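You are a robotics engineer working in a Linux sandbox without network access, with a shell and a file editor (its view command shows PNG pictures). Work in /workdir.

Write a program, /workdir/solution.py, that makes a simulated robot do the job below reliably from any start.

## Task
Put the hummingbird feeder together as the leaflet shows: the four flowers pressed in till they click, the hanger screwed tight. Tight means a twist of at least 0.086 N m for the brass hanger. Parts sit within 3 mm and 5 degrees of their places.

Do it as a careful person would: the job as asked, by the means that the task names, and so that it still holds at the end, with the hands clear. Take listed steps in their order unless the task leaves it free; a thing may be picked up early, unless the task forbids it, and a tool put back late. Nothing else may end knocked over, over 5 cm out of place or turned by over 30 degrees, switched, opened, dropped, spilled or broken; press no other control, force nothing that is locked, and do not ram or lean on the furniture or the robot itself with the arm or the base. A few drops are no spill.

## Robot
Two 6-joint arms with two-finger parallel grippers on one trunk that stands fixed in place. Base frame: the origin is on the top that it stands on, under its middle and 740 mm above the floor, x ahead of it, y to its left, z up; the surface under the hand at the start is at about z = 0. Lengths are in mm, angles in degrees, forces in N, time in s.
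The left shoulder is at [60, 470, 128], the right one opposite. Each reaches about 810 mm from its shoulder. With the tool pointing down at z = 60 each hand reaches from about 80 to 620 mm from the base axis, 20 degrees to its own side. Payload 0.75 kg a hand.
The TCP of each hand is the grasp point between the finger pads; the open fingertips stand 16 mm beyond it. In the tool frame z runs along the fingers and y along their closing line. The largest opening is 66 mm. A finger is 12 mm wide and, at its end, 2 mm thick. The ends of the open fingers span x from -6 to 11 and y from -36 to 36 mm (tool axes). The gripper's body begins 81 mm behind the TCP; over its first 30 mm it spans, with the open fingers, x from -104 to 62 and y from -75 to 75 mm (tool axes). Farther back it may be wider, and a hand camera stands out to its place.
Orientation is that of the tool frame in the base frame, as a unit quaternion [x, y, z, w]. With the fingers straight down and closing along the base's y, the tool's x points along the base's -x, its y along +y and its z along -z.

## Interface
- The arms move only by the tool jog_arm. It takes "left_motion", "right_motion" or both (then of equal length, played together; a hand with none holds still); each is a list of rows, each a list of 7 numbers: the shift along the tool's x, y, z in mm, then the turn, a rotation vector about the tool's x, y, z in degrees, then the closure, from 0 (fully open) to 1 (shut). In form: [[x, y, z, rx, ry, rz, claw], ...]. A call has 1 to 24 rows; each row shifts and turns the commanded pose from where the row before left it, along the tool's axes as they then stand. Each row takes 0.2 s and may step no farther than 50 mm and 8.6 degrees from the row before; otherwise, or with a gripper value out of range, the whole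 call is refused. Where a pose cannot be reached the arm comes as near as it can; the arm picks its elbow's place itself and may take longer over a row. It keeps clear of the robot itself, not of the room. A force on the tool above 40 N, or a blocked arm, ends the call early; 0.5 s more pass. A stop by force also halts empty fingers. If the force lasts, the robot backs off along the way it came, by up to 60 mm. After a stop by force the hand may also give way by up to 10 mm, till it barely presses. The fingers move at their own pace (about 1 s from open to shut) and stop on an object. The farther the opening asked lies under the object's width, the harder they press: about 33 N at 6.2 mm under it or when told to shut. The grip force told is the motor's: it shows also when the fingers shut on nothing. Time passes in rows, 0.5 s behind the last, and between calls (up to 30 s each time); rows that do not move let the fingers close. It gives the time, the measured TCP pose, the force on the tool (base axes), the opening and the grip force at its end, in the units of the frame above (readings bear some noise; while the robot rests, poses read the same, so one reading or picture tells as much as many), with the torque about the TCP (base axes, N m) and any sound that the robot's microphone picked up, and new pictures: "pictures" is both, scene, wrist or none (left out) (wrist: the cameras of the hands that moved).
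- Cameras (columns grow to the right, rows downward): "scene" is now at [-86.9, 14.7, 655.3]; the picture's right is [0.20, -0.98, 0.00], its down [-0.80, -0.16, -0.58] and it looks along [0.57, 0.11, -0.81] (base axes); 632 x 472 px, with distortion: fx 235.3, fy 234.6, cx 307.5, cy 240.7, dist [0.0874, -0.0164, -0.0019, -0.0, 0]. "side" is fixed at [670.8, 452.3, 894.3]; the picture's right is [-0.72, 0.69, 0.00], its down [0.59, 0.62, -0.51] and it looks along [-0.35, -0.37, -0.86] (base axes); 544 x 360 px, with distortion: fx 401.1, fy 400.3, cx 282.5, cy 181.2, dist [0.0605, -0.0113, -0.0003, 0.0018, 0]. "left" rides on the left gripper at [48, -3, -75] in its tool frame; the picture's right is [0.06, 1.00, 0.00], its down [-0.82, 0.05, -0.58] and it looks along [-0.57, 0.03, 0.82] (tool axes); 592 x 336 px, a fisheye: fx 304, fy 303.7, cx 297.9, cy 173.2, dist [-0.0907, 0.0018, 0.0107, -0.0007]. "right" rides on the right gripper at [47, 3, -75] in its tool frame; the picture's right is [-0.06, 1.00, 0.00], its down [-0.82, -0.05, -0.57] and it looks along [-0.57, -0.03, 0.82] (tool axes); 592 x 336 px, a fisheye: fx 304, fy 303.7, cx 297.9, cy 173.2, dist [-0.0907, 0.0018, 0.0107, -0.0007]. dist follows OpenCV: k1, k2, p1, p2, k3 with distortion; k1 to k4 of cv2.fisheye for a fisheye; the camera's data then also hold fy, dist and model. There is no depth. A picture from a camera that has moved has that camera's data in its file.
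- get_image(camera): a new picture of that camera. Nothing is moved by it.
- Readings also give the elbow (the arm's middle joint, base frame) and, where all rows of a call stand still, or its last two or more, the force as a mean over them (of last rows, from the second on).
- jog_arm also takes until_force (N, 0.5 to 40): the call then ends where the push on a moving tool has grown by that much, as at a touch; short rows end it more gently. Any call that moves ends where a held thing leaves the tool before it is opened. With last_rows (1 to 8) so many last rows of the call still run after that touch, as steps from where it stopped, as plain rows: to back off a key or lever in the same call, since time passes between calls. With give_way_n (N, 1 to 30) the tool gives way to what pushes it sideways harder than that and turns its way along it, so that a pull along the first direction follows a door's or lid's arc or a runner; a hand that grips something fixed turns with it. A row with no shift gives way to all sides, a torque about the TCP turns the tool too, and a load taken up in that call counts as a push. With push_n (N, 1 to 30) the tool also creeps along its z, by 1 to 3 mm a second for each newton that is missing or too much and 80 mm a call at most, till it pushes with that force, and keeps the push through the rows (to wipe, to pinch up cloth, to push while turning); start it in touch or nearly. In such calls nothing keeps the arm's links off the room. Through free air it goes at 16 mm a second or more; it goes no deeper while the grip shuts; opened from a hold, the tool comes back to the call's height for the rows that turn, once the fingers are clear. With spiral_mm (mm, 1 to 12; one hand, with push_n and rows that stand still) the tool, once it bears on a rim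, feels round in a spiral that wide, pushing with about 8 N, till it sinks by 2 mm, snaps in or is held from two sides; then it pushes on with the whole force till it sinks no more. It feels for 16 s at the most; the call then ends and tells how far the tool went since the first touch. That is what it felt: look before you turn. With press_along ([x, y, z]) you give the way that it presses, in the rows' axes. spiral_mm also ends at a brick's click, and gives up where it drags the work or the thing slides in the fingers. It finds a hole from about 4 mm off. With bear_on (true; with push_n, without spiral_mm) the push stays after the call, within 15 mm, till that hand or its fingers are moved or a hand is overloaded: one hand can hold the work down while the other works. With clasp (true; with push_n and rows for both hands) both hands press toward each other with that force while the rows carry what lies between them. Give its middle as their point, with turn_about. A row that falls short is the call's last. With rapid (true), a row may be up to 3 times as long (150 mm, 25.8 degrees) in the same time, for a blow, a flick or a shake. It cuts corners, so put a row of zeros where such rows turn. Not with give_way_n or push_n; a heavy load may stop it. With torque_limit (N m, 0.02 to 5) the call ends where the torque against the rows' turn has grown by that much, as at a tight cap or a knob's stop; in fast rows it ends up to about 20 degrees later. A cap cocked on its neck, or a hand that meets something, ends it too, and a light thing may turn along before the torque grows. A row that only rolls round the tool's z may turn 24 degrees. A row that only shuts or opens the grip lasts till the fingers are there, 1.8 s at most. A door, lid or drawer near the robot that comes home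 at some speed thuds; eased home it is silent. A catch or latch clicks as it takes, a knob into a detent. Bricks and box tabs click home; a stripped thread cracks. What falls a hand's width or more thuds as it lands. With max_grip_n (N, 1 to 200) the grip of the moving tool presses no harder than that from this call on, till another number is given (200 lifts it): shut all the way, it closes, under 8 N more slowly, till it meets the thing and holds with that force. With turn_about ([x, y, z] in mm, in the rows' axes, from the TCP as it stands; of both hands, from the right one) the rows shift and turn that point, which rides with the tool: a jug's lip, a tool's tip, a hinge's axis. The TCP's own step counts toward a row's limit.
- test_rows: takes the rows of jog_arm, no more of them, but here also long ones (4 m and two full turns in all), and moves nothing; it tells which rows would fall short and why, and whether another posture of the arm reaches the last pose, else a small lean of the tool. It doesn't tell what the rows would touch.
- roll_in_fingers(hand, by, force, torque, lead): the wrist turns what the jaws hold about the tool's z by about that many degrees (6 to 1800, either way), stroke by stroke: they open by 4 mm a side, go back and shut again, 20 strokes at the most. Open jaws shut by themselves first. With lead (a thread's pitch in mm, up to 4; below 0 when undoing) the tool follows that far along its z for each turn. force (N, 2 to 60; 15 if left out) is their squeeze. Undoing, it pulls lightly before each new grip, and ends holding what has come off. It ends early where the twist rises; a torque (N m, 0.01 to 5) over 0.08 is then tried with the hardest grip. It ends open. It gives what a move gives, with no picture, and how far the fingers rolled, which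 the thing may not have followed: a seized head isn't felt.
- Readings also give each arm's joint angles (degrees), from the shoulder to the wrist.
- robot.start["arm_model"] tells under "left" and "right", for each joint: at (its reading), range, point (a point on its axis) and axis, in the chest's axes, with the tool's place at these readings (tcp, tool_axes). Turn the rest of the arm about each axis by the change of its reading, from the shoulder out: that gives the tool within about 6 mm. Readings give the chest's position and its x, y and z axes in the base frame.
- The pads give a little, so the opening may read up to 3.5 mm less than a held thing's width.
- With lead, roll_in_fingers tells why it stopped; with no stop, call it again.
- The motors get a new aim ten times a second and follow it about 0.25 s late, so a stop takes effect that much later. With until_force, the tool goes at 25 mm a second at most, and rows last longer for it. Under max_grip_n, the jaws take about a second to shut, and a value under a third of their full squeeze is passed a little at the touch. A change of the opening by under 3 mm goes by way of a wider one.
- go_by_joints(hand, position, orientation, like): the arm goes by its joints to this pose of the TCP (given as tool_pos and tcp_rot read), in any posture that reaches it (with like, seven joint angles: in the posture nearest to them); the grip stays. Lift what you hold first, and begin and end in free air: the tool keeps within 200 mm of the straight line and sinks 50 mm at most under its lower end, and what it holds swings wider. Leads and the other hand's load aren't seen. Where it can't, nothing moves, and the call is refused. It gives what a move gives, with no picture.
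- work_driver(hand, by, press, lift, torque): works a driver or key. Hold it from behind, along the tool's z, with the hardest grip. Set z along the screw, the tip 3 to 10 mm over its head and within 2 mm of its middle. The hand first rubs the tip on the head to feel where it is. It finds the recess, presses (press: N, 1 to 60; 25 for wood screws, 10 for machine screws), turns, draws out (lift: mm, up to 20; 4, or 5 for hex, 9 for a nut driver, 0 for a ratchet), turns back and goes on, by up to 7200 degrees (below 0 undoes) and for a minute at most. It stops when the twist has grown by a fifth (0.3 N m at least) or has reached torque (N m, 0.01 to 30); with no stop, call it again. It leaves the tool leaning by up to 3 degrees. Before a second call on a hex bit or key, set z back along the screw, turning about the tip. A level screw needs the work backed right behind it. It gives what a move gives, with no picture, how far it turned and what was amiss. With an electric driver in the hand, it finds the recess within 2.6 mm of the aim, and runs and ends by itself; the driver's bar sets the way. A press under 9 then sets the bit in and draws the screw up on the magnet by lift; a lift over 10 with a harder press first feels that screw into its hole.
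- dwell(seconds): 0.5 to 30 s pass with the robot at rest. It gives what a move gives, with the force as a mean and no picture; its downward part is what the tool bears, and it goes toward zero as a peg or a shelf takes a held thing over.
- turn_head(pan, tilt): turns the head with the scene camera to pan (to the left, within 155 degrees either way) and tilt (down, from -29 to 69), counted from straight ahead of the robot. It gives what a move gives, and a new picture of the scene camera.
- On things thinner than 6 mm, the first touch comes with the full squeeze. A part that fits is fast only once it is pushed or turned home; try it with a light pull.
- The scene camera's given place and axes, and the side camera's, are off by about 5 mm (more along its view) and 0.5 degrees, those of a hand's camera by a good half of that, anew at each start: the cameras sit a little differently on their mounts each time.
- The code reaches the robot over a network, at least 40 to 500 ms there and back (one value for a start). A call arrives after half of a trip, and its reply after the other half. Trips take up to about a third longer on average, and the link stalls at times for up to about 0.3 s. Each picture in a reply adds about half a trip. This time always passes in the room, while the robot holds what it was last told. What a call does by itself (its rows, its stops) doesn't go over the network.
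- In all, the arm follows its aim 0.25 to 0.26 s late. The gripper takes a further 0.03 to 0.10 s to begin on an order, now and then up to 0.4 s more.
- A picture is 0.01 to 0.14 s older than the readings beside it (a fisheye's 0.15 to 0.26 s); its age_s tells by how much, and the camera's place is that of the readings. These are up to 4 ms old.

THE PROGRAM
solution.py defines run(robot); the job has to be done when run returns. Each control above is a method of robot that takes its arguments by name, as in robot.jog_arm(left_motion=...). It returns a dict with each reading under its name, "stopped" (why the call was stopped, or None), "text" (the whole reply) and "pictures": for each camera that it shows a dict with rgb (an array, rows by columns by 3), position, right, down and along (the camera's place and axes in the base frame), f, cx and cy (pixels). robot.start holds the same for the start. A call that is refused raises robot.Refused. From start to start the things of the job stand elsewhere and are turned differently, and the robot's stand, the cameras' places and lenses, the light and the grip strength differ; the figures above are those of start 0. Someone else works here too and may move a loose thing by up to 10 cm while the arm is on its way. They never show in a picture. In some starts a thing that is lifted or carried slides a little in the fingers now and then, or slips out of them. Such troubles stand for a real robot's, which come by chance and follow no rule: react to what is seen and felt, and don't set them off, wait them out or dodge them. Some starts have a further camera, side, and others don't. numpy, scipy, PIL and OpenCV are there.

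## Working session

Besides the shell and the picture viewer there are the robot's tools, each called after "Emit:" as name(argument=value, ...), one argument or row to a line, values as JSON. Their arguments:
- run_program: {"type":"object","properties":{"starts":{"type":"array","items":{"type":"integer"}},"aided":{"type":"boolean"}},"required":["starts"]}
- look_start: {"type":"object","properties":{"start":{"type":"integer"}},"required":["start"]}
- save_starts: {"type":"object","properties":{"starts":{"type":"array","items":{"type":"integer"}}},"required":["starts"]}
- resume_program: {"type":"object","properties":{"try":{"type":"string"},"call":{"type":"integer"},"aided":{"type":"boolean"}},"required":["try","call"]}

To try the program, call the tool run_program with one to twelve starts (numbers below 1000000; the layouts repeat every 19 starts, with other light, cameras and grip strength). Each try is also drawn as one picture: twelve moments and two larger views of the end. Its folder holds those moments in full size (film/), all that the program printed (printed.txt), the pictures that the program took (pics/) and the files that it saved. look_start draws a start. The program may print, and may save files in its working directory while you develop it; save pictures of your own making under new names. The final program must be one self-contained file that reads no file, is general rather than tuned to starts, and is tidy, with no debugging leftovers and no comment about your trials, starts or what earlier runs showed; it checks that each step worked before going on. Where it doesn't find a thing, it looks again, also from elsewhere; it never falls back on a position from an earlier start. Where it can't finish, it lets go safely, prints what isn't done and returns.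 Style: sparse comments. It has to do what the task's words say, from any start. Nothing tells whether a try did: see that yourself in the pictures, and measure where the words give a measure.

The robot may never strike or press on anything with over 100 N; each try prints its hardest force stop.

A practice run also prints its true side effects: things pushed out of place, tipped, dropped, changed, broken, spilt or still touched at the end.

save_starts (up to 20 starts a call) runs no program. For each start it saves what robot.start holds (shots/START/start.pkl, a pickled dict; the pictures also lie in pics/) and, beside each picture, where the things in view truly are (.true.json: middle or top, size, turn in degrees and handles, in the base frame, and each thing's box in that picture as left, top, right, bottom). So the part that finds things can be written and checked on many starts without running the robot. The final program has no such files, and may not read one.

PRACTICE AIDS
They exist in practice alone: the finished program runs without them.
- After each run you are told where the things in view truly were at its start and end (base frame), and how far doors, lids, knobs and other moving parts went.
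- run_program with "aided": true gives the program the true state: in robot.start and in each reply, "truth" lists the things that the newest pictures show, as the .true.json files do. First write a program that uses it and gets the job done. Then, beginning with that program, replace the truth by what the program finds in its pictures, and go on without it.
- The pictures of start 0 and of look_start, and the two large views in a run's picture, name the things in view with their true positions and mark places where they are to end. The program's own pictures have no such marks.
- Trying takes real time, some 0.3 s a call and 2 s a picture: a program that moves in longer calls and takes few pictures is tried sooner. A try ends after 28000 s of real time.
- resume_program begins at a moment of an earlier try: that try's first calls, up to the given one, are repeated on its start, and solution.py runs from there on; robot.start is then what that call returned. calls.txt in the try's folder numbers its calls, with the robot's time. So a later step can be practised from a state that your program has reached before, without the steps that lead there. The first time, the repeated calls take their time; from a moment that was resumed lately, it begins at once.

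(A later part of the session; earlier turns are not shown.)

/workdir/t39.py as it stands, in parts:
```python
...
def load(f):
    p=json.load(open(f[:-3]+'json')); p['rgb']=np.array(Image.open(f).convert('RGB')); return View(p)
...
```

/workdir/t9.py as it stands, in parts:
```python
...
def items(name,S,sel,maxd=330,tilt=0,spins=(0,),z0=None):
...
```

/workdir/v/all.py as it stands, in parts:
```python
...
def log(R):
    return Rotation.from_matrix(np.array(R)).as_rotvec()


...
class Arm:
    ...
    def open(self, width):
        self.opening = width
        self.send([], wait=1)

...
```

```bash
cd /workdir; ls runs/029_start3103; grep -v "^\[[0-9]* [0-9]*s p[0-9]*\] *\(tw\|press\|nudge\|locate\|travel\|recognise\|inspect\|recover\|basin_spot\|advance\|survey\|line ->\|follow_feeder\)" runs/029_start3103/notes.txt | cut -c1-200 | sed -n '28,200p'
```

```text
calls.txt
film
film.png
log.pkl
notes.txt
pics
printed.txt
solution.py
[42 576s p19]  plan -> 1 (grip35 80) <370.0 -160.3 19.2 y180 t96.0> <370.0 -118.8 26.1 y-90 t164.0> True
[42 576s p19]  reach_for right hanger<232.9 -54.1 57.9 y-2 t69.7> grip35 <227.6 -20.4 82.5 y-81 t169.7>
[50 591s p22]  close_on right hanger<232.1 -55.1 57.9 y-2 t69.7>
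[51 593s p22]   open -> right 0 3.80
[51 593s p22]  lift right
[53 594s p23]  check_hold -> p23 hanger fit<230.1 -54.1 74.5 y-1 t67.4> 0.73/53 in hand <36.5 0.9 20.7 y-83 t102.2> w 3.80
[53 594s p23]  plan -> 1 (grip35 80) <341.5 -148.5 19.2 y135 t96.0> <370.9 -119.1 26.1 y-135 t164.0> True
[53 594s p23]  set_down right <341.5 -148.5 19.2 y135 t96.0> <370.9 -119.1 26.1 y-135 t164.0>
[55 600s p24]   check_hold -> p24 hanger fit<342.4 -151.4 37.7 y-42 t95.2> 0.80/88 in hand <36.1 0.7 22.4 y-83 t103.1> w 3.80
[57 604s p24]   let_go right
[59 606s p24]    open -> right 24 24.00
[60 609s p24]   forget hanger<341.7 -147.8 19.2 y-42 t96.0>
[64 617s p26]    register -> hanger<346.3 -149.4 11.2 y135 t96.1> (true [ 372. -123.    7.] 136.00 96 (-7.00 21.00) err [ 2.6  2.2 -0.1])
[64 617s p26]  plan -> 1 (grip34 100) <349.9 -85.1 11.2 y30 t96.0> <368.1 -116.7 19.9 y120 t176.0> False
[64 617s p26]  reach_for right hanger<346.3 -149.4 11.2 y135 t96.1> grip34 <371.9 -123.5 19.8 y-135 t176.1>
[73 631s p29]  close_on right hanger<344.9 -148.6 12.4 y135 t96.8>
[74 632s p29]   open -> right 0 3.50
[74 632s p29]  lift right
[76 634s p30]  check_hold -> p30 hanger fit<345.2 -149.3 31.4 y137 t96.8> 0.76/75 in hand <35.6 -0.2 5.9 y88 t79.7> w 3.50
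[76 634s p30]  plan -> 1 (grip34 100) <390.1 -154.9 11.2 y-150 t96.0> <371.9 -123.3 19.9 y-60 t176.0> False
[76 634s p30]  set_down right <390.1 -154.9 11.2 y-150 t96.0> <371.9 -123.3 19.9 y-60 t176.0>
[78 639s p31]   check_hold -> p31 hanger fit<390.1 -155.0 29.7 y-152 t96.0> 0.76/77 in hand <35.7 0.6 5.9 y91 t79.9> w 3.90
[80 643s p31]   let_go right
[82 646s p31]    open -> right 30 29.90
[83 648s p31]   forget hanger<391.1 -154.3 11.2 y-150 t96.0>
[87 658s p33]    register -> hanger<393.9 -153.2 10.2 y-148 t95.7> (true [ 368. -122.    7.] -148.00 96 (-7.00 21.00) err [ 4.5  2.9 -0.8])
[87 658s p33]  plan -> 0 (grip35 -70) <450.0 259.7 11.2 y180 t96.0> <450.0 296.6 19.9 y90 t154.0> False
[87 658s p33]  reach_for left hanger<393.9 -153.2 10.2 y-148 t95.7> grip35 <374.3 -122.0 19.1 y122 t154.3>
[95 675s p36]  close_on left hanger<392.6 -153.8 13.2 y-148 t96.2>
[96 676s p36]   open -> left 0 3.50
[96 676s p36]  lift left
[98 678s p37]  check_hold -> p37 hanger fit<392.4 -153.2 29.9 y-148 t95.5> 1.00/193 in hand <-28.7 -0.0 24.1 y-91 t109.8> w 3.50
[98 678s p37]  plan -> 0 (grip35 -70) <315.1 179.9 11.2 y120 t96.0> <347.1 198.3 19.9 y30 t154.0> False
[98 678s p37]  set_down left <315.1 179.9 11.2 y120 t96.0> <347.1 198.3 19.9 y30 t154.0>
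[100 684s p38]   check_hold -> p38 hanger fit<317.4 180.0 28.0 y120 t93.9> 1.00/185 in hand <-27.3 0.2 27.4 y-92 t111.7> w 4.00
[102 688s p38]   let_go left
[104 691s p38]    open -> left 30 29.90
[105 693s p38]   forget hanger<315.9 180.1 11.2 y119 t96.0>
[109 703s p40]    register -> hanger<315.5 181.0 10.1 y119 t95.6> (true [348. 199.   7.] 119.00 96 (-7.00 21.00) err [ 2.6  1.7 -0.8])
[109 703s p40]  plan -> 0 (grip35 -50) <310.0 220.0 0.0 y90 t0.0> <321.4 220.0 40.0 y180 t130.0> False
[109 703s p40]  reach_for left hanger<315.5 181.0 10.1 y119 t95.6> grip35 <351.2 201.1 17.6 y29 t134.4>
[115 715s p43]  close_on left hanger<315.8 181.2 12.1 y119 t96.5>
[116 717s p43]   open -> left 0 3.50
[116 717s p43]  lift left
[118 719s p44]  check_hold -> p44 hanger fit<314.4 186.3 30.8 y113 t96.1> 0.97/191 in hand <-23.9 -7.1 33.7 y-85 t129.1> w 3.50
[118 719s p44]  plan -> 0 (grip35 -50) <190.0 280.0 0.0 y90 t0.0> <199.9 274.3 40.0 y150 t130.0> False
[118 719s p44]  set_down left <190.0 280.0 0.0 y90 t0.0> <199.9 274.3 40.0 y150 t130.0>
[121 727s p45]   check_hold -> p45 hanger fit<189.5 279.0 20.3 y-121 t0.1> 0.91/178 in hand <-24.0 -7.0 33.7 y-85 t129.1> w 3.50
[123 731s p45]   let_go left
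[125 734s p45]    open -> left 30 29.50
[126 736s p45]   forget hanger<189.3 280.4 0.0 y-121 t0.0>
[130 744s p47]    register -> hanger<191.8 288.1 -1.5 y60 t0.5> (true [190. 283.  42.] -120.00 0 (0.00 83.00) err [ 2.1  4.9 -3. ])
[130 744s p47]  plan -> 0 (grip66 0) <224.2 12.9 70.3 y0 t0.0> <224.2 12.9 132.3 y90 t180.0> True
[130 744s p47]  reach_for left hanger<191.8 288.1 -1.5 y60 t0.5> grip66 <192.3 287.7 60.5 y60 t180.0>
[136 753s p50]  close_on left hanger<192.5 287.3 0.0 y-120 t0.5>
[137 755s p50]   open -> left 0 4.50
[137 755s p50]  lift left
[139 756s p51]  check_hold -> p51 hanger fit<192.2 287.3 20.2 y-120 t0.2> 0.53/25 in hand <-0.7 -0.4 61.3 y-180 t179.8> w 4.50
[139 756s p51]  plan -> 0 (grip66 0) <224.2 12.9 70.3 y0 t0.0> <224.2 12.9 132.3 y90 t180.0> True
[139 756s p51]  SCENE (29 40 32.10) -90 <263.5 -16.9 37.1 y179 t24.0>
[141 760s p52]  check_hold -> p52 hanger fit<262.6 -17.1 94.1 y-91 t0.2> 0.53/25 in hand <-0.8 -0.4 61.3 y-180 t179.8> w 4.50
[143 766s p52]  let_go left
[145 769s p52]   open -> left 36 35.90
[146 771s p52]  forget hanger<263.5 -16.9 0.0 y0 t0.0>
[146 771s p52]  SETBACK laid on the feeder
[170 837s p63]   triangulate -> <250.6 -14.6 48.1 y-88 t99.1> 0.63 mid [210.7 -15.9  41.7] head -178.11 (true [208. -20.  39.] -87.00 96 (25.00 53.00) err [2.7 4.1 2.7])
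[170 837s p63]  plan -> 1 (grip66+15 100) <341.5 -148.5 19.2 y135 t96.0> <379.2 -89.6 25.0 y-135 t176.0> True
[170 837s p63]  reach_for right hanger<250.6 -14.6 48.1 y-88 t99.1> grip66+15 <182.7 -31.8 50.2 y2 t179.1>
[179 857s p66]  close_on right hanger<249.2 -16.7 48.1 y-88 t99.1>
[180 858s p66]   open -> right 0 6.30
[180 858s p66]  lift right
[182 860s p67]  check_hold -> p67 hanger fit<251.9 -18.4 64.6 y-89 t97.2> 0.76/101 in hand <69.4 -14.0 5.5 y90 t82.3> w 6.30
[182 860s p67]  plan -> 1 (grip66+15 100) <370.0 -160.3 19.2 y180 t96.0> <355.0 -92.0 25.0 y-90 t176.0> True
[182 860s p67]  set_down right <370.0 -160.3 19.2 y180 t96.0> <355.0 -92.0 25.0 y-90 t176.0>
[183 863s p67]    >> stopped in row 7 (right hand): the held thing left the tool; the commanded pose is now the measured one
[183 863s p67]    SETBACK the right arm stopped: stopped in row 7 (right hand): the held thing left the tool; the commanded pose is now the measured one
[183 863s p67]  forget hanger<295.6 -52.1 0.0 y-111 t0.0>
[183 863s p67]  let_go right
[185 866s p67]   open -> right 20 19.80
[211 931s p78]   triangulate -> <247.4 -13.2 48.1 y99 t98.7> 0.65 mid [207.9 -19.5  42. ] head -171.02 (true [206. -23.  39.] -80.00 96 (25.00 53.00) err [1.9 3.5 3. ])
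[211 931s p78]  plan -> 0 (grip66-15 -95) <350.3 340.0 19.2 y-90 t96.0> <287.9 355.0 24.9 y180 t179.0> True
[211 931s p78]  reach_for left hanger<247.4 -13.2 48.1 y99 t98.7> grip66-15 <188.0 -37.8 50.9 y-171 t176.3>
[217 947s p81]  close_on left hanger<248.8 -13.1 48.1 y99 t98.7>
[218 948s p81]   open -> left 0 6.50
[218 948s p81]  lift left
[220 950s p82]  check_hold -> p82 hanger fit<249.6 -12.2 62.5 y101 t95.4> 0.72/79 in hand <-62.3 15.7 10.1 y89 t88.3> w 6.50
[220 950s p82]  plan -> 0 (grip66-15 -90) <238.5 211.5 19.2 y-135 t96.0> <204.2 267.0 25.1 y135 t174.0> True
[220 950s p82]  set_down left <238.5 211.5 19.2 y-135 t96.0> <204.2 267.0 25.1 y135 t174.0>
[222 956s p83]   check_hold -> p83 hanger fit<240.1 210.4 43.1 y46 t96.1> 0.87/99 in hand <-62.4 16.2 10.3 y88 t88.1> w 6.50
[224 960s p83]   let_go left
[226 962s p83]    open -> left 20 20.30
[227 965s p83]   forget hanger<238.1 212.0 19.2 y45 t96.0>
[231 972s p85]    register -> hanger<237.6 214.5 10.5 y-134 t96.0> (true [205. 239.   7.] -134.00 96 (-7.00 21.00) err [ 3.8  3.6 -0.7])
[231 972s p85]  plan -> 0 (grip35 -105) <390.1 274.9 11.2 y-30 t96.0> <375.4 249.4 18.9 y-120 t171.0> False
[231 972s p85]  reach_for left hanger<237.6 214.5 10.5 y-134 t96.0> grip35 <216.5 235.1 18.2 y136 t171.0>
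[237 982s p88]  close_on left hanger<237.8 213.7 12.6 y-135 t96.0>
[238 984s p88]   open -> left 0 3.70
[238 984s p88]  lift left
[240 986s p89]  check_hold -> p89 hanger fit<239.1 214.5 31.6 y-134 t95.6> 0.99/181 in hand <-31.7 0.2 2.4 y-90 t75.3> w 3.70
[240 986s p89]  plan -> 0 (grip35 -105) <370.0 199.7 11.2 y180 t96.0> <370.0 229.2 18.9 y90 t171.0> False
[240 986s p89]  set_down left <370.0 199.7 11.2 y180 t96.0> <370.0 229.2 18.9 y90 t171.0>
[242 990s p90]   check_hold -> p90 hanger fit<371.0 199.3 30.8 y-180 t96.3> 1.00/181 in hand <-31.6 0.2 2.2 y-90 t75.1> w 3.70
[244 994s p90]   let_go left
[246 997s p90]    open -> left 30 29.40
[247 999s p90]   forget hanger<369.9 200.5 11.2 y180 t96.0>
[251 1007s p92]    register -> hanger<369.9 200.5 10.0 y180 t96.1> (true [367. 239.   7.] -180.00 96 (-7.00 21.00) err [ 3.1  1.8 -1.3])
[251 1007s p92]  plan -> 0 (grip35 -50) <430.0 340.0 0.0 y90 t0.0> <439.9 345.7 40.0 y-150 t130.0> False
[251 1007s p92]  reach_for left hanger<369.9 200.5 10.0 y180 t96.1> grip35 <370.1 241.6 17.1 y90 t133.9>
[257 1018s p95]  close_on left hanger<370.6 201.1 12.0 y-180 t96.4>
[258 1020s p95]   open -> left 0 3.90
[258 1020s p95]  lift left
[260 1021s p96]  check_hold -> p96 hanger fit<373.0 200.2 30.6 y-180 t95.8> 0.98/193 in hand <-23.1 0.8 35.0 y-93 t130.3> w 3.90
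[260 1021s p96]  plan -> 0 (grip35 -50) <430.0 340.0 0.0 y90 t0.0> <435.7 349.9 40.0 y-120 t130.0> False
[260 1021s p96]  set_down left <430.0 340.0 0.0 y90 t0.0> <435.7 349.9 40.0 y-120 t130.0>
[263 1030s p97]   check_hold -> p97 hanger fit<429.6 337.9 21.8 y-26 t0.4> 0.98/194 in hand <-23.1 0.8 35.0 y-93 t130.3> w 3.90
[265 1034s p97]   let_go left
[267 1037s p97]    open -> left 30 30.10
[268 1039s p97]   forget hanger<429.3 339.1 0.0 y-26 t0.0>
[272 1047s p99]    register -> hanger<429.7 339.0 -3.0 y155 t0.4> (true [426. 337.  42.] -26.00 0 (0.00 83.00) err [ 3.4  2.1 -4.5])
[272 1047s p99]  plan -> 0 (grip66 0) <224.2 10.9 70.3 y0 t0.0> <224.2 10.9 132.3 y75 t180.0> True
[272 1047s p99]  reach_for left hanger<429.7 339.0 -3.0 y155 t0.4> grip66 <429.3 339.1 59.0 y155 t180.0>
[278 1055s p102]  close_on left hanger<428.9 339.7 -0.0 y154 t0.4>
[279 1057s p102]   open -> left 0 4.50
[279 1057s p102]  lift left
[281 1059s p103]  check_hold -> p103 hanger fit<429.9 338.8 19.1 y154 t0.6> 0.91/39 in hand <-0.0 0.0 61.2 y0 t179.5> w 4.50
[281 1059s p103]  plan -> 0 (grip66 0) <224.2 10.9 70.3 y0 t0.0> <224.2 10.9 132.3 y150 t180.0> True
[281 1059s p103]  SCENE (42 42 32.10) 225 <265.3 -32.0 37.1 y134 t24.0>
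[283 1063s p104]  check_hold -> p104 hanger fit<256.5 -35.4 95.1 y149 t0.3> 0.95/41 in hand <-0.1 0.1 61.2 y0 t179.5> w 4.50
[285 1068s p104]  let_go left
[287 1071s p104]   open -> left 36 35.60
[288 1073s p104]  forget hanger<265.3 -32.0 0.0 y0 t0.0>
[288 1073s p104]  SETBACK laid on the feeder
[292 1084s p106]    register -> hanger<266.2 -30.4 39.6 y157 t41.6> (true [248. -10.  69.] -23.00 41 (24.00 114.00) err [2.5 1.4 0.8])
[306 1115s p112]   triangulate -> <267.5 -31.8 40.9 y-23 t43.5> 0.78 mid [251.3  -9.   70.2] head 125.32 (true [248. -10.  69.] -23.00 41 (24.00 114.00) err [3.3 1.  1.2])
[306 1115s p112]  plan -> 0 (grip66 -30) <210.0 240.0 0.0 y90 t0.0> <207.9 232.2 72.9 y75 t150.0> True
[306 1115s p112]  reach_for left hanger<267.5 -31.8 40.9 y-23 t43.5> grip66 <241.8 4.4 99.3 y125 t166.5>
[315 1132s p115]  close_on left hanger<267.3 -30.3 40.9 y-23 t43.5>
[316 1133s p115]   open -> left 0 1.60
[316 1133s p115]  lift left
[318 1135s p116]   SETBACK the hanger has left the fingers
[318 1135s p116]  forget hanger<268.7 -29.6 0.0 y-54 t0.0>
[318 1135s p116]  let_go left
[320 1138s p116]   open -> left 40 39.80
[329 1166s p120]    register -> hanger<216.3 35.4 30.2 y-55 t29.0> (true [246.  -3.  69.] -47.00 43 (25.00 112.00) err [-15.6  24.8  -3.4])
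[343 1195s p126]   triangulate -> <264.9 -25.2 40.5 y-46 t46.1> 0.76 mid [249.7  -0.3  68.6] head 121.53 (true [246.  -3.  69.] -47.00 43 (25.00 112.00) err [ 3.7  2.7 -0.4])
[343 1195s p126]  plan -> 0 (grip66 -25) <210.0 240.0 0.0 y90 t0.0> <217.1 238.1 73.6 y165 t155.0> True
[343 1195s p126]  reach_for left hanger<264.9 -25.2 40.5 y-46 t46.1> grip66 <239.9 15.7 96.9 y122 t158.9>
[349 1210s p129]  close_on left hanger<265.2 -25.4 40.5 y-46 t46.1>
[350 1212s p129]   open -> left 0 1.30
[350 1212s p129]  lift left
[352 1213s p130]   SETBACK the hanger has left the fingers
[352 1213s p130]  forget hanger<265.1 -25.4 0.0 y-58 t0.0>
[352 1213s p130]  let_go left
[354 1217s p130]   open -> left 40 40.50
[359 1229s p132]    register -> hanger<260.0 -17.2 38.6 y133 t42.9> (true [249.   5.  69.] -47.00 42 (25.00 113.00) err [ 2.8  4.1 -0.7])
[373 1259s p138]   triangulate -> <259.9 -18.5 40.1 y-46 t42.9> 0.75 mid [251.8   7.8  69.8] head 106.94 (true [249.   5.  69.] -47.00 42 (25.00 113.00) err [2.8 2.8 0.8])
[373 1259s p138]  plan -> 0 (grip66 -25) <310.0 340.0 0.0 y90 t0.0> <317.1 338.1 73.6 y165 t155.0> True
[373 1259s p138]  reach_for left hanger<259.9 -18.5 40.1 y-46 t42.9> grip66 <246.9 24.2 99.1 y107 t162.1>
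[381 1274s p141]  close_on left hanger<260.4 -18.7 40.1 y-46 t42.9>
[382 1276s p141]   open -> left 0 1.90
[382 1276s p141]  lift left
[384 1277s p142]   SETBACK the hanger has left the fingers
[384 1277s p142]  forget hanger<258.5 -17.1 0.0 y-73 t0.0>
[384 1277s p142]  let_go left
[386 1281s p142]   open -> left 40 40.30
[415 1364s p155]   triangulate -> <252.6 -19.2 46.3 y-164 t85.6> 0.51 mid [247.5  20.8  49.4] head 97.21 (true [244.  18.  46.] -158.00 83 (21.00 72.00) err [3.5 2.8 3.4])
[415 1364s p155]  plan -> 0 (grip66 -55) <310.0 299.7 19.2 y180 t96.0> <310.0 369.3 22.2 y90 t139.0> True
[415 1364s p155]  reach_for left hanger<252.6 -19.2 46.3 y-164 t85.6> grip66 <244.0 48.1 61.8 y97 t149.4>
[427 1386s p158]  close_on left hanger<254.0 -23.4 46.3 y-164 t85.6>
[427 1386s p158]   forget hanger<254.0 -23.4 46.3 y-164 t85.6>
[427 1386s p158]   SETBACK something is in the way of the fingers
[427 1386s p158]  let_go left
[428 1388s p158]   open -> left 40 39.30
```

```bash
cd /workdir && grep -v "^\[[0-9]* [0-9]*s p[0-9]*\] *\(tw\|press\|nudge\|locate\|recognise\|inspect\|recover\|basin_spot\|advance\|survey\)" runs/029_start3103/notes.txt | cut -c1-190 | awk '/^\[415 /{f=1} f' | grep -v "travel -> \(right\|left <299\)" | head -75; python3 show.py runs/029_start3103 115 116 150 156 157 158
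python3 - <<'EOF'
import pickle,glob,collections
c=collections.Counter()
for f in glob.glob('/workdir/runs/*/log.pkl'):
    try: L=pickle.load(open(f,'rb'))['log']
    except Exception as e: continue
    for e in L:
        for h in ('left','right'):
            m=e['args'].get(h+'_motion')
            if m and 'r' in e and m[-1][6]==1 and e['r'][h+'_grip_width']<3: c[round(e['r'][h+'_grip_width'],1)]+=1
print(sorted(c.items()))
EOF
```

```text
[415 1364s p155]   triangulate -> <252.6 -19.2 46.3 y-164 t85.6> 0.51 mid [247.5  20.8  49.4] head 97.21 (true [244.  18.  46.] -158.00 83 (21.00 72.00) err [3.5 2.8 3.4])
[415 1364s p155]  plan -> 0 (grip66 -55) <310.0 299.7 19.2 y180 t96.0> <310.0 369.3 22.2 y90 t139.0> True
[415 1364s p155]  reach_for left hanger<252.6 -19.2 46.3 y-164 t85.6> grip66 <244.0 48.1 61.8 y97 t149.4>
[416 1373s p155]   travel -> left <240.2 78.4 113.4 y97 t149.4> err [-0.3 -0.1 -0.6 -0.   0.3  0.2] [-58.    2.  115.8 -25.9  36.3  36.3]
[417 1373s p156]   follow_feeder -> hanger<252.5 -18.8 46.3 y-164 t85.6> (true [244.  18.  46.] -158.00 83 (21.00 72.00) err [3.5 3.2 3.4])
[418 1375s p156]   line -> left <242.6 59.6 80.7 y97 t149.4> err [ 1.2  0.5  0.7 -0.   0.2  0.2] F [-2.7  5.   1.6]
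[419 1375s p157]   follow_feeder -> hanger<252.4 -18.9 46.3 y-164 t85.6> (true [244.  18.  46.] -158.00 83 (21.00 72.00) err [3.3 3.2 3.4])
[420 1378s p157]   line -> left <243.9 48.4 61.8 y97 t149.4> err [ 2.5 -2.2  4.8 -0.5 -0.5  0. ] F [-2.7  6.   5.2]
[421 1378s p158]   follow_feeder -> hanger<254.0 -23.4 46.3 y-164 t85.6> (true [244.  14.  46.] -161.00 83 (21.00 71.00) err [5.  2.6 3.4])
[422 1380s p158]   line -> left <245.5 43.9 61.8 y97 t149.4> err [ 1.3 -0.5  4.6 -0.8 -0.5  0.2] F [-1.9  7.5  7.4]
[423 1381s p158]   line -> left <245.5 43.9 61.8 y97 t149.4> err [ 1.1 -2.4  4.5 -0.7 -0.1  0.3] F [-2.1  6.4  8.5]
[424 1382s p158]   line -> left <245.5 43.9 61.8 y97 t149.4> err [ 1.2 -2.5  4.4 -0.7 -0.3  0.2] F [ 0.4  2.8 11.9]
[425 1384s p158]   line -> left <245.5 43.9 61.8 y97 t149.4> err [ 1.2 -2.4  4.3 -0.8 -0.2  0.1] F [ 3.1 -1.1 14. ]
[426 1385s p158]   line -> left <245.5 43.9 61.8 y97 t149.4> err [ 1.1 -2.4  4.3 -0.9 -0.3  0.3] F [ 3.  -3.5 15. ]
[427 1386s p158]   line -> left <245.5 43.9 61.8 y97 t149.4> err [ 1.1 -2.3  4.3 -0.9 -0.3  0.4] F [ 0.1  0.2 14.2]
[427 1386s p158]  close_on left hanger<254.0 -23.4 46.3 y-164 t85.6>
[427 1386s p158]   forget hanger<254.0 -23.4 46.3 y-164 t85.6>
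[427 1386s p158]   SETBACK something is in the way of the fingers
[427 1386s p158]  let_go left
[428 1388s p158]   open -> left 40 39.30
[429 1390s p158]   line -> left <247.3 66.0 104.8 y98 t148.7> err [ -4.1   6.4 -17.2   3.    1.   -0.7] F [ 2.7 -5.2 -1.5]
[434 1413s p160]    travel -> left <212.4 143.8 152.5 y95 t160.0> err [-1.5  1.4 -6.7  1.1  0.3 -0. ] [-58.7  -8.5 117.5 -15.5  55.1  28.8]
[436 1424s p161]    travel -> left <263.8 142.2 190.0 y83 t160.0> err [ 1.1  0.3  0.1  0.2  0.4 -0.1] [-48.5  -3.3 103.3 -21.7  68.3  51.6]
[442 1440s p164]   travel -> left <266.5 96.6 176.6 y65 t165.0> err [ 0.8  0.3 -0.5  0.  -0.   0.1] [-52.9   8.3  90.6 -19.2  75.   63.2]
[444 1444s p165]   travel -> left <213.8 38.0 205.4 y110 t170.0> err [-2.7 -1.9 -1.4 -0.1  0.1 -0.5] [-68.7  28.7  53.8  -5.8 108.5   0. ]
[446 1446s p166]   travel -> left <169.4 87.1 176.6 y125 t165.0> err [-0.9  1.1 -2.8  0.7  0.4 -0.2] [-74.7  -0.6 102.2  -0.1  66.3 -23.1]
[455 1464s p170]   triangulate -> <254.2 -22.3 47.9 y-166 t87.8> 0.39 mid [247.5  17.6  49.4] head 99.53 (true [239.  23.  46.] -158.00 83 (21.00 71.00) err [ 8.5 -5.4  3.4])
[455 1464s p170]  plan -> 0 (grip66 55) <269.7 340.0 19.2 y90 t96.0> <344.6 340.0 17.6 y180 t139.0> True
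[455 1464s p170]  reach_for left hanger<254.2 -22.3 47.9 y-166 t87.8> grip66 <241.8 51.0 56.9 y-80 t147.2>
[456 1475s p170]   travel -> left <236.5 83.1 107.4 y-80 t147.2> err [-1.8  2.4 -1.1  0.   0.3  0.2] [ -58.5    0.3  120.3  -27.7   31.2 -144.1]
[457 1475s p171]   follow_feeder -> hanger<247.8 -14.4 47.9 y-166 t87.8> (true [239.  23.  46.] -158.00 83 (21.00 71.00) err [2.1 2.5 3.4])
[458 1477s p171]   line -> left <233.5 70.6 75.4 y-80 t147.2> err [ 0.  -1.5  1.   0.  -0.3 -0.1] F [-1.9  3.4  1.3]
[459 1477s p172]   follow_feeder -> hanger<247.8 -14.5 47.9 y-166 t87.8> (true [239.  23.  46.] -158.00 83 (21.00 71.00) err [2.1 2.4 3.4])
[460 1479s p172]   line -> left <235.5 58.8 56.9 y-80 t147.2> err [ 2.5 -2.1  5.9 -1.  -0.4  0.1] F [-2.3  6.7  5.9]
[461 1479s p173]   follow_feeder -> hanger<249.7 -19.5 47.9 y-166 t87.8> (true [240.  18.  46.] -161.00 84 (21.00 71.00) err [3.  2.4 3.4])
[462 1481s p173]   line -> left <237.4 53.8 56.9 y-80 t147.2> err [ 1.9 -1.9  5.9 -0.8 -0.5  0.3] F [-2.2  7.3  7.2]
[463 1483s p173]   line -> left <237.4 53.8 56.9 y-80 t147.2> err [ 1.9 -2.4  5.7 -0.8 -0.4  0.2] F [ 0.9  1.6 11.3]
[464 1484s p173]   line -> left <237.4 53.8 56.9 y-80 t147.2> err [ 1.9 -2.4  5.6 -1.  -0.4  0.2] F [ 0.9  1.4 14.6]
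[465 1485s p173]   line -> left <237.4 53.8 56.9 y-80 t147.2> err [ 1.8 -2.4  5.5 -1.  -0.4  0.3] F [ 1.7  1.3 16.2]
[466 1487s p173]   line -> left <237.4 53.8 56.9 y-80 t147.2> err [ 1.8 -2.3  5.4 -0.9 -0.2  0.6] F [-1.1  2.6 17.6]
[467 1488s p173]   line -> left <237.4 53.8 56.9 y-80 t147.2> err [ 1.8 -2.3  5.5 -0.9 -0.5  0.1] F [ 1.   0.6 18.7]
[467 1488s p173]  close_on left hanger<249.7 -19.5 47.9 y-166 t87.8>
[467 1488s p173]   forget hanger<249.7 -19.5 47.9 y-166 t87.8>
[467 1488s p173]   SETBACK something is in the way of the fingers
[467 1488s p173]  let_go left
[468 1489s p173]   open -> left 40 39.50
[469 1492s p173]   line -> left <239.7 78.1 99.6 y-80 t146.1> err [ -7.    6.8 -18.8   3.2   1.3  -0.7] F [ 2.1 -5.4 -1.6]
[474 1511s p175]    travel -> left <202.0 167.0 128.5 y115 t150.0> err [ 1.   1.3 -8.5  1.5  0.7  0. ] [-62.6 -16.6 133.6  -5.7  35.7   0. ]
[476 1522s p176]    travel -> left <166.7 172.5 128.5 y110 t150.0> err [-0.8 -0.2 -8.3  1.4  0.2 -0.2] [-68.7 -20.3 136.8  -4.9  35.9  -0.9]
[478 1533s p177]    travel -> left <196.4 131.2 145.9 y112 t150.0> err [-1.4  0.9 -3.   0.6  0.2 -0.2] [-66.3 -13.3 126.   -5.5  39.   -0.4]
[484 1554s p180]   travel -> left <262.6 99.1 176.6 y64 t165.0> err [-0.3  1.3 -2.1  0.1  0.1  0. ] [-53.2   7.4  92.1 -19.4  74.7  63.6]
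[486 1557s p181]   travel -> left <209.5 40.9 205.4 y109 t170.0> err [ 0.9  0.1  0.9 -0.2 -0.1 -0.2] [-68.7  27.3  55.6  -5.7 107.9   0.2]
[488 1560s p182]   travel -> left <165.4 90.2 176.6 y124 t165.0> err [ 0.9 -0.5 -1.6  0.5  0.1  0.2] [-75.1  -1.1 102.6   0.3  66.1 -23.6]
[497 1578s p186]   triangulate -> <251.5 -17.0 48.7 y14 t89.8> 0.37 mid [241.8  22.4  48.8] head 103.88 (true [232.  31.  46.] -157.00 84 (21.00 71.00) err [ 9.8 -8.6  2.8])
[497 1578s p186]  plan -> 0 (grip66 -55) <309.7 200.0 19.2 y90 t96.0> <379.3 200.0 22.2 y-0 t139.0> True
[497 1578s p186]  reach_for left hanger<251.5 -17.0 48.7 y14 t89.8> grip66 <235.0 49.9 59.1 y104 t145.2>
[498 1587s p186]   travel -> left <226.8 83.1 108.3 y104 t145.2> err [-2.   0.2 -0.1 -0.1  0.2 -0.1] [-61.4  -1.4 122.8 -23.5  26.5  26.7]
[499 1587s p187]   follow_feeder -> hanger<244.8 -3.4 48.7 y14 t89.8> (true [232.  31.  46.] -157.00 84 (21.00 71.00) err [3.  4.9 2.8])
[500 1590s p187]   line -> left <225.2 75.6 77.2 y104 t145.2> err [-0.2  0.5 -0.3 -0.  -0.  -0.1] F [1.  0.5 1.4]
[501 1590s p188]   follow_feeder -> hanger<245.3 -3.4 48.7 y14 t89.8> (true [232.  31.  46.] -157.00 84 (21.00 71.00) err [3.5 4.9 2.8])
[502 1592s p188]   line -> left <228.7 63.4 59.1 y104 t145.2> err [ 1.5 -2.9  7.2 -1.  -0.4  0.2] F [-2.7  6.4  7.9]
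[503 1592s p189]   follow_feeder -> hanger<247.7 -10.3 48.7 y14 t89.8> (true [235.  24.  46.] -157.00 84 (21.00 70.00) err [2.9 5.  2.8])
[504 1594s p189]   line -> left <231.1 56.5 59.1 y104 t145.2> err [ 1.6 -3.3  7.1 -1.  -0.2  0.4] F [-1.8  7.1  8.9]
[505 1596s p189]   line -> left <231.1 56.5 59.1 y104 t145.2> err [ 1.5 -3.4  7.  -0.9 -0.3  0.1] F [ 0.4  2.5 15.2]
[506 1597s p189]   line -> left <231.1 56.5 59.1 y104 t145.2> err [ 1.7 -3.4  7.  -1.  -0.5 -0.1] F [-0.1  4.8 17. ]
[507 1598s p189]   line -> left <231.1 56.5 59.1 y104 t145.2> err [ 1.8 -3.4  6.9 -1.  -0.6  0.2] F [ 1.4  2.1 18.5]
[508 1600s p189]   line -> left <231.1 56.5 59.1 y104 t145.2> err [ 2.  -3.2  6.8 -1.1 -0.4  0.5] F [-0.4  1.4 19.5]
[509 1601s p189]   line -> left <231.1 56.5 59.1 y104 t145.2> err [ 1.9 -3.2  6.8 -1.1 -0.4  0.5] F [-0.5 -0.7 21.1]
[509 1601s p189]  close_on left hanger<247.7 -10.3 48.7 y14 t89.8>
[509 1601s p189]   forget hanger<247.7 -10.3 48.7 y14 t89.8>
[509 1601s p189]   SETBACK something is in the way of the fingers
[509 1601s p189]  let_go left
[510 1602s p189]   open -> left 40 39.40
[511 1605s p189]   line -> left <232.4 81.1 102.5 y105 t143.9> err [ -7.2   9.4 -23.3   3.6   1.7  -0.6] F [ 1.6 -5.3 -1.7]
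[516 1628s p191]    travel -> left <151.9 118.5 141.0 y146 t155.0> err [ -2.7   5.  -10.9   2.1   0.3   0. ] [-84.2  -5.5 118.7  18.   56.3 -63.3]Traceback (most recent call last):
  File "<stdin>", line 8, in <module>
KeyError: 'args'
```

View /workdir/v/s.png

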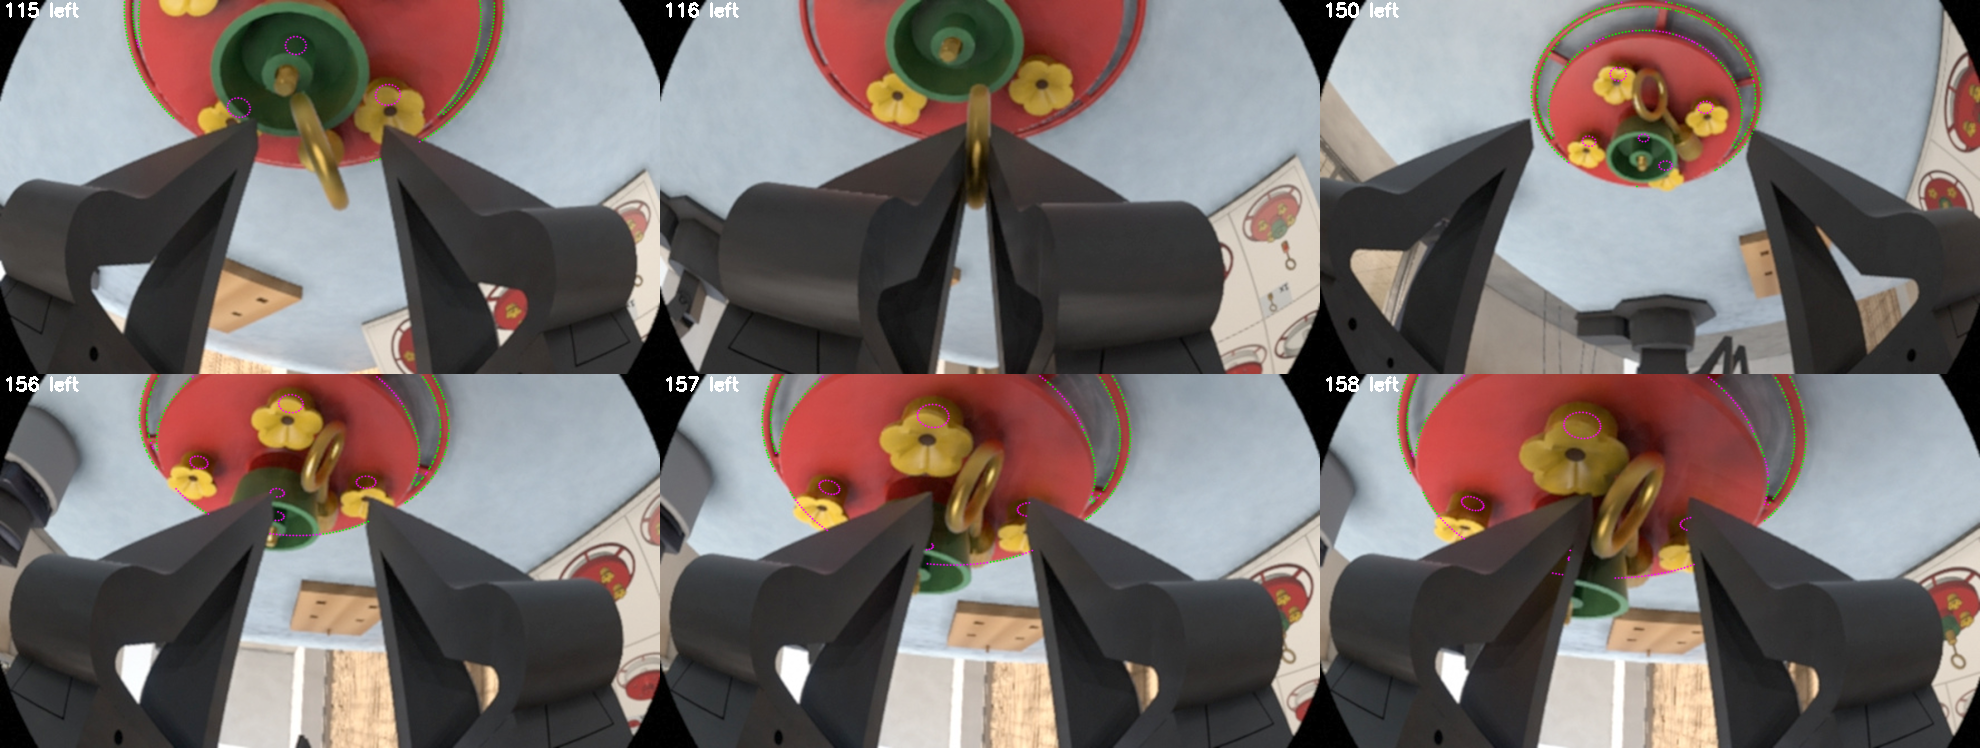

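```bash
cd /workdir && cat > t60.py <<'EOF'
import pickle,glob,collections
c=collections.Counter(); n=0
for f in glob.glob('/workdir/runs/*/log.pkl'):
    try: L=pickle.load(open(f,'rb'))['log']
    except Exception as e: continue
    n+=1
    for e in L:
        if not isinstance(e,dict) or 'args' not in e: continue
        for h in ('left','right'):
            m=e['args'].get(h+'_motion')
            if m and 'r' in e and m[-1][6]==1 and e['r'][h+'_grip_width']<3: c[round(float(e['r'][h+'_grip_width']),1)]+=1
print(n,sorted(c.items()))
EOF
python3 t60.py; grep -h "open -> [a-z]* 0 [012]\." runs/*/notes.txt | awk '{print $NF}' | sort | uniq -c
```

```text
104 [(0.0, 145), (0.1, 68), (0.2, 45), (0.3, 15), (0.4, 2), (1.3, 3), (1.6, 3), (1.9, 3), (2.8, 2), (2.9, 5)]
     28 0.00
     17 0.10
      7 0.20
      1 0.30
      1 0.40
      1 1.30
      1 1.60
      1 1.90
```

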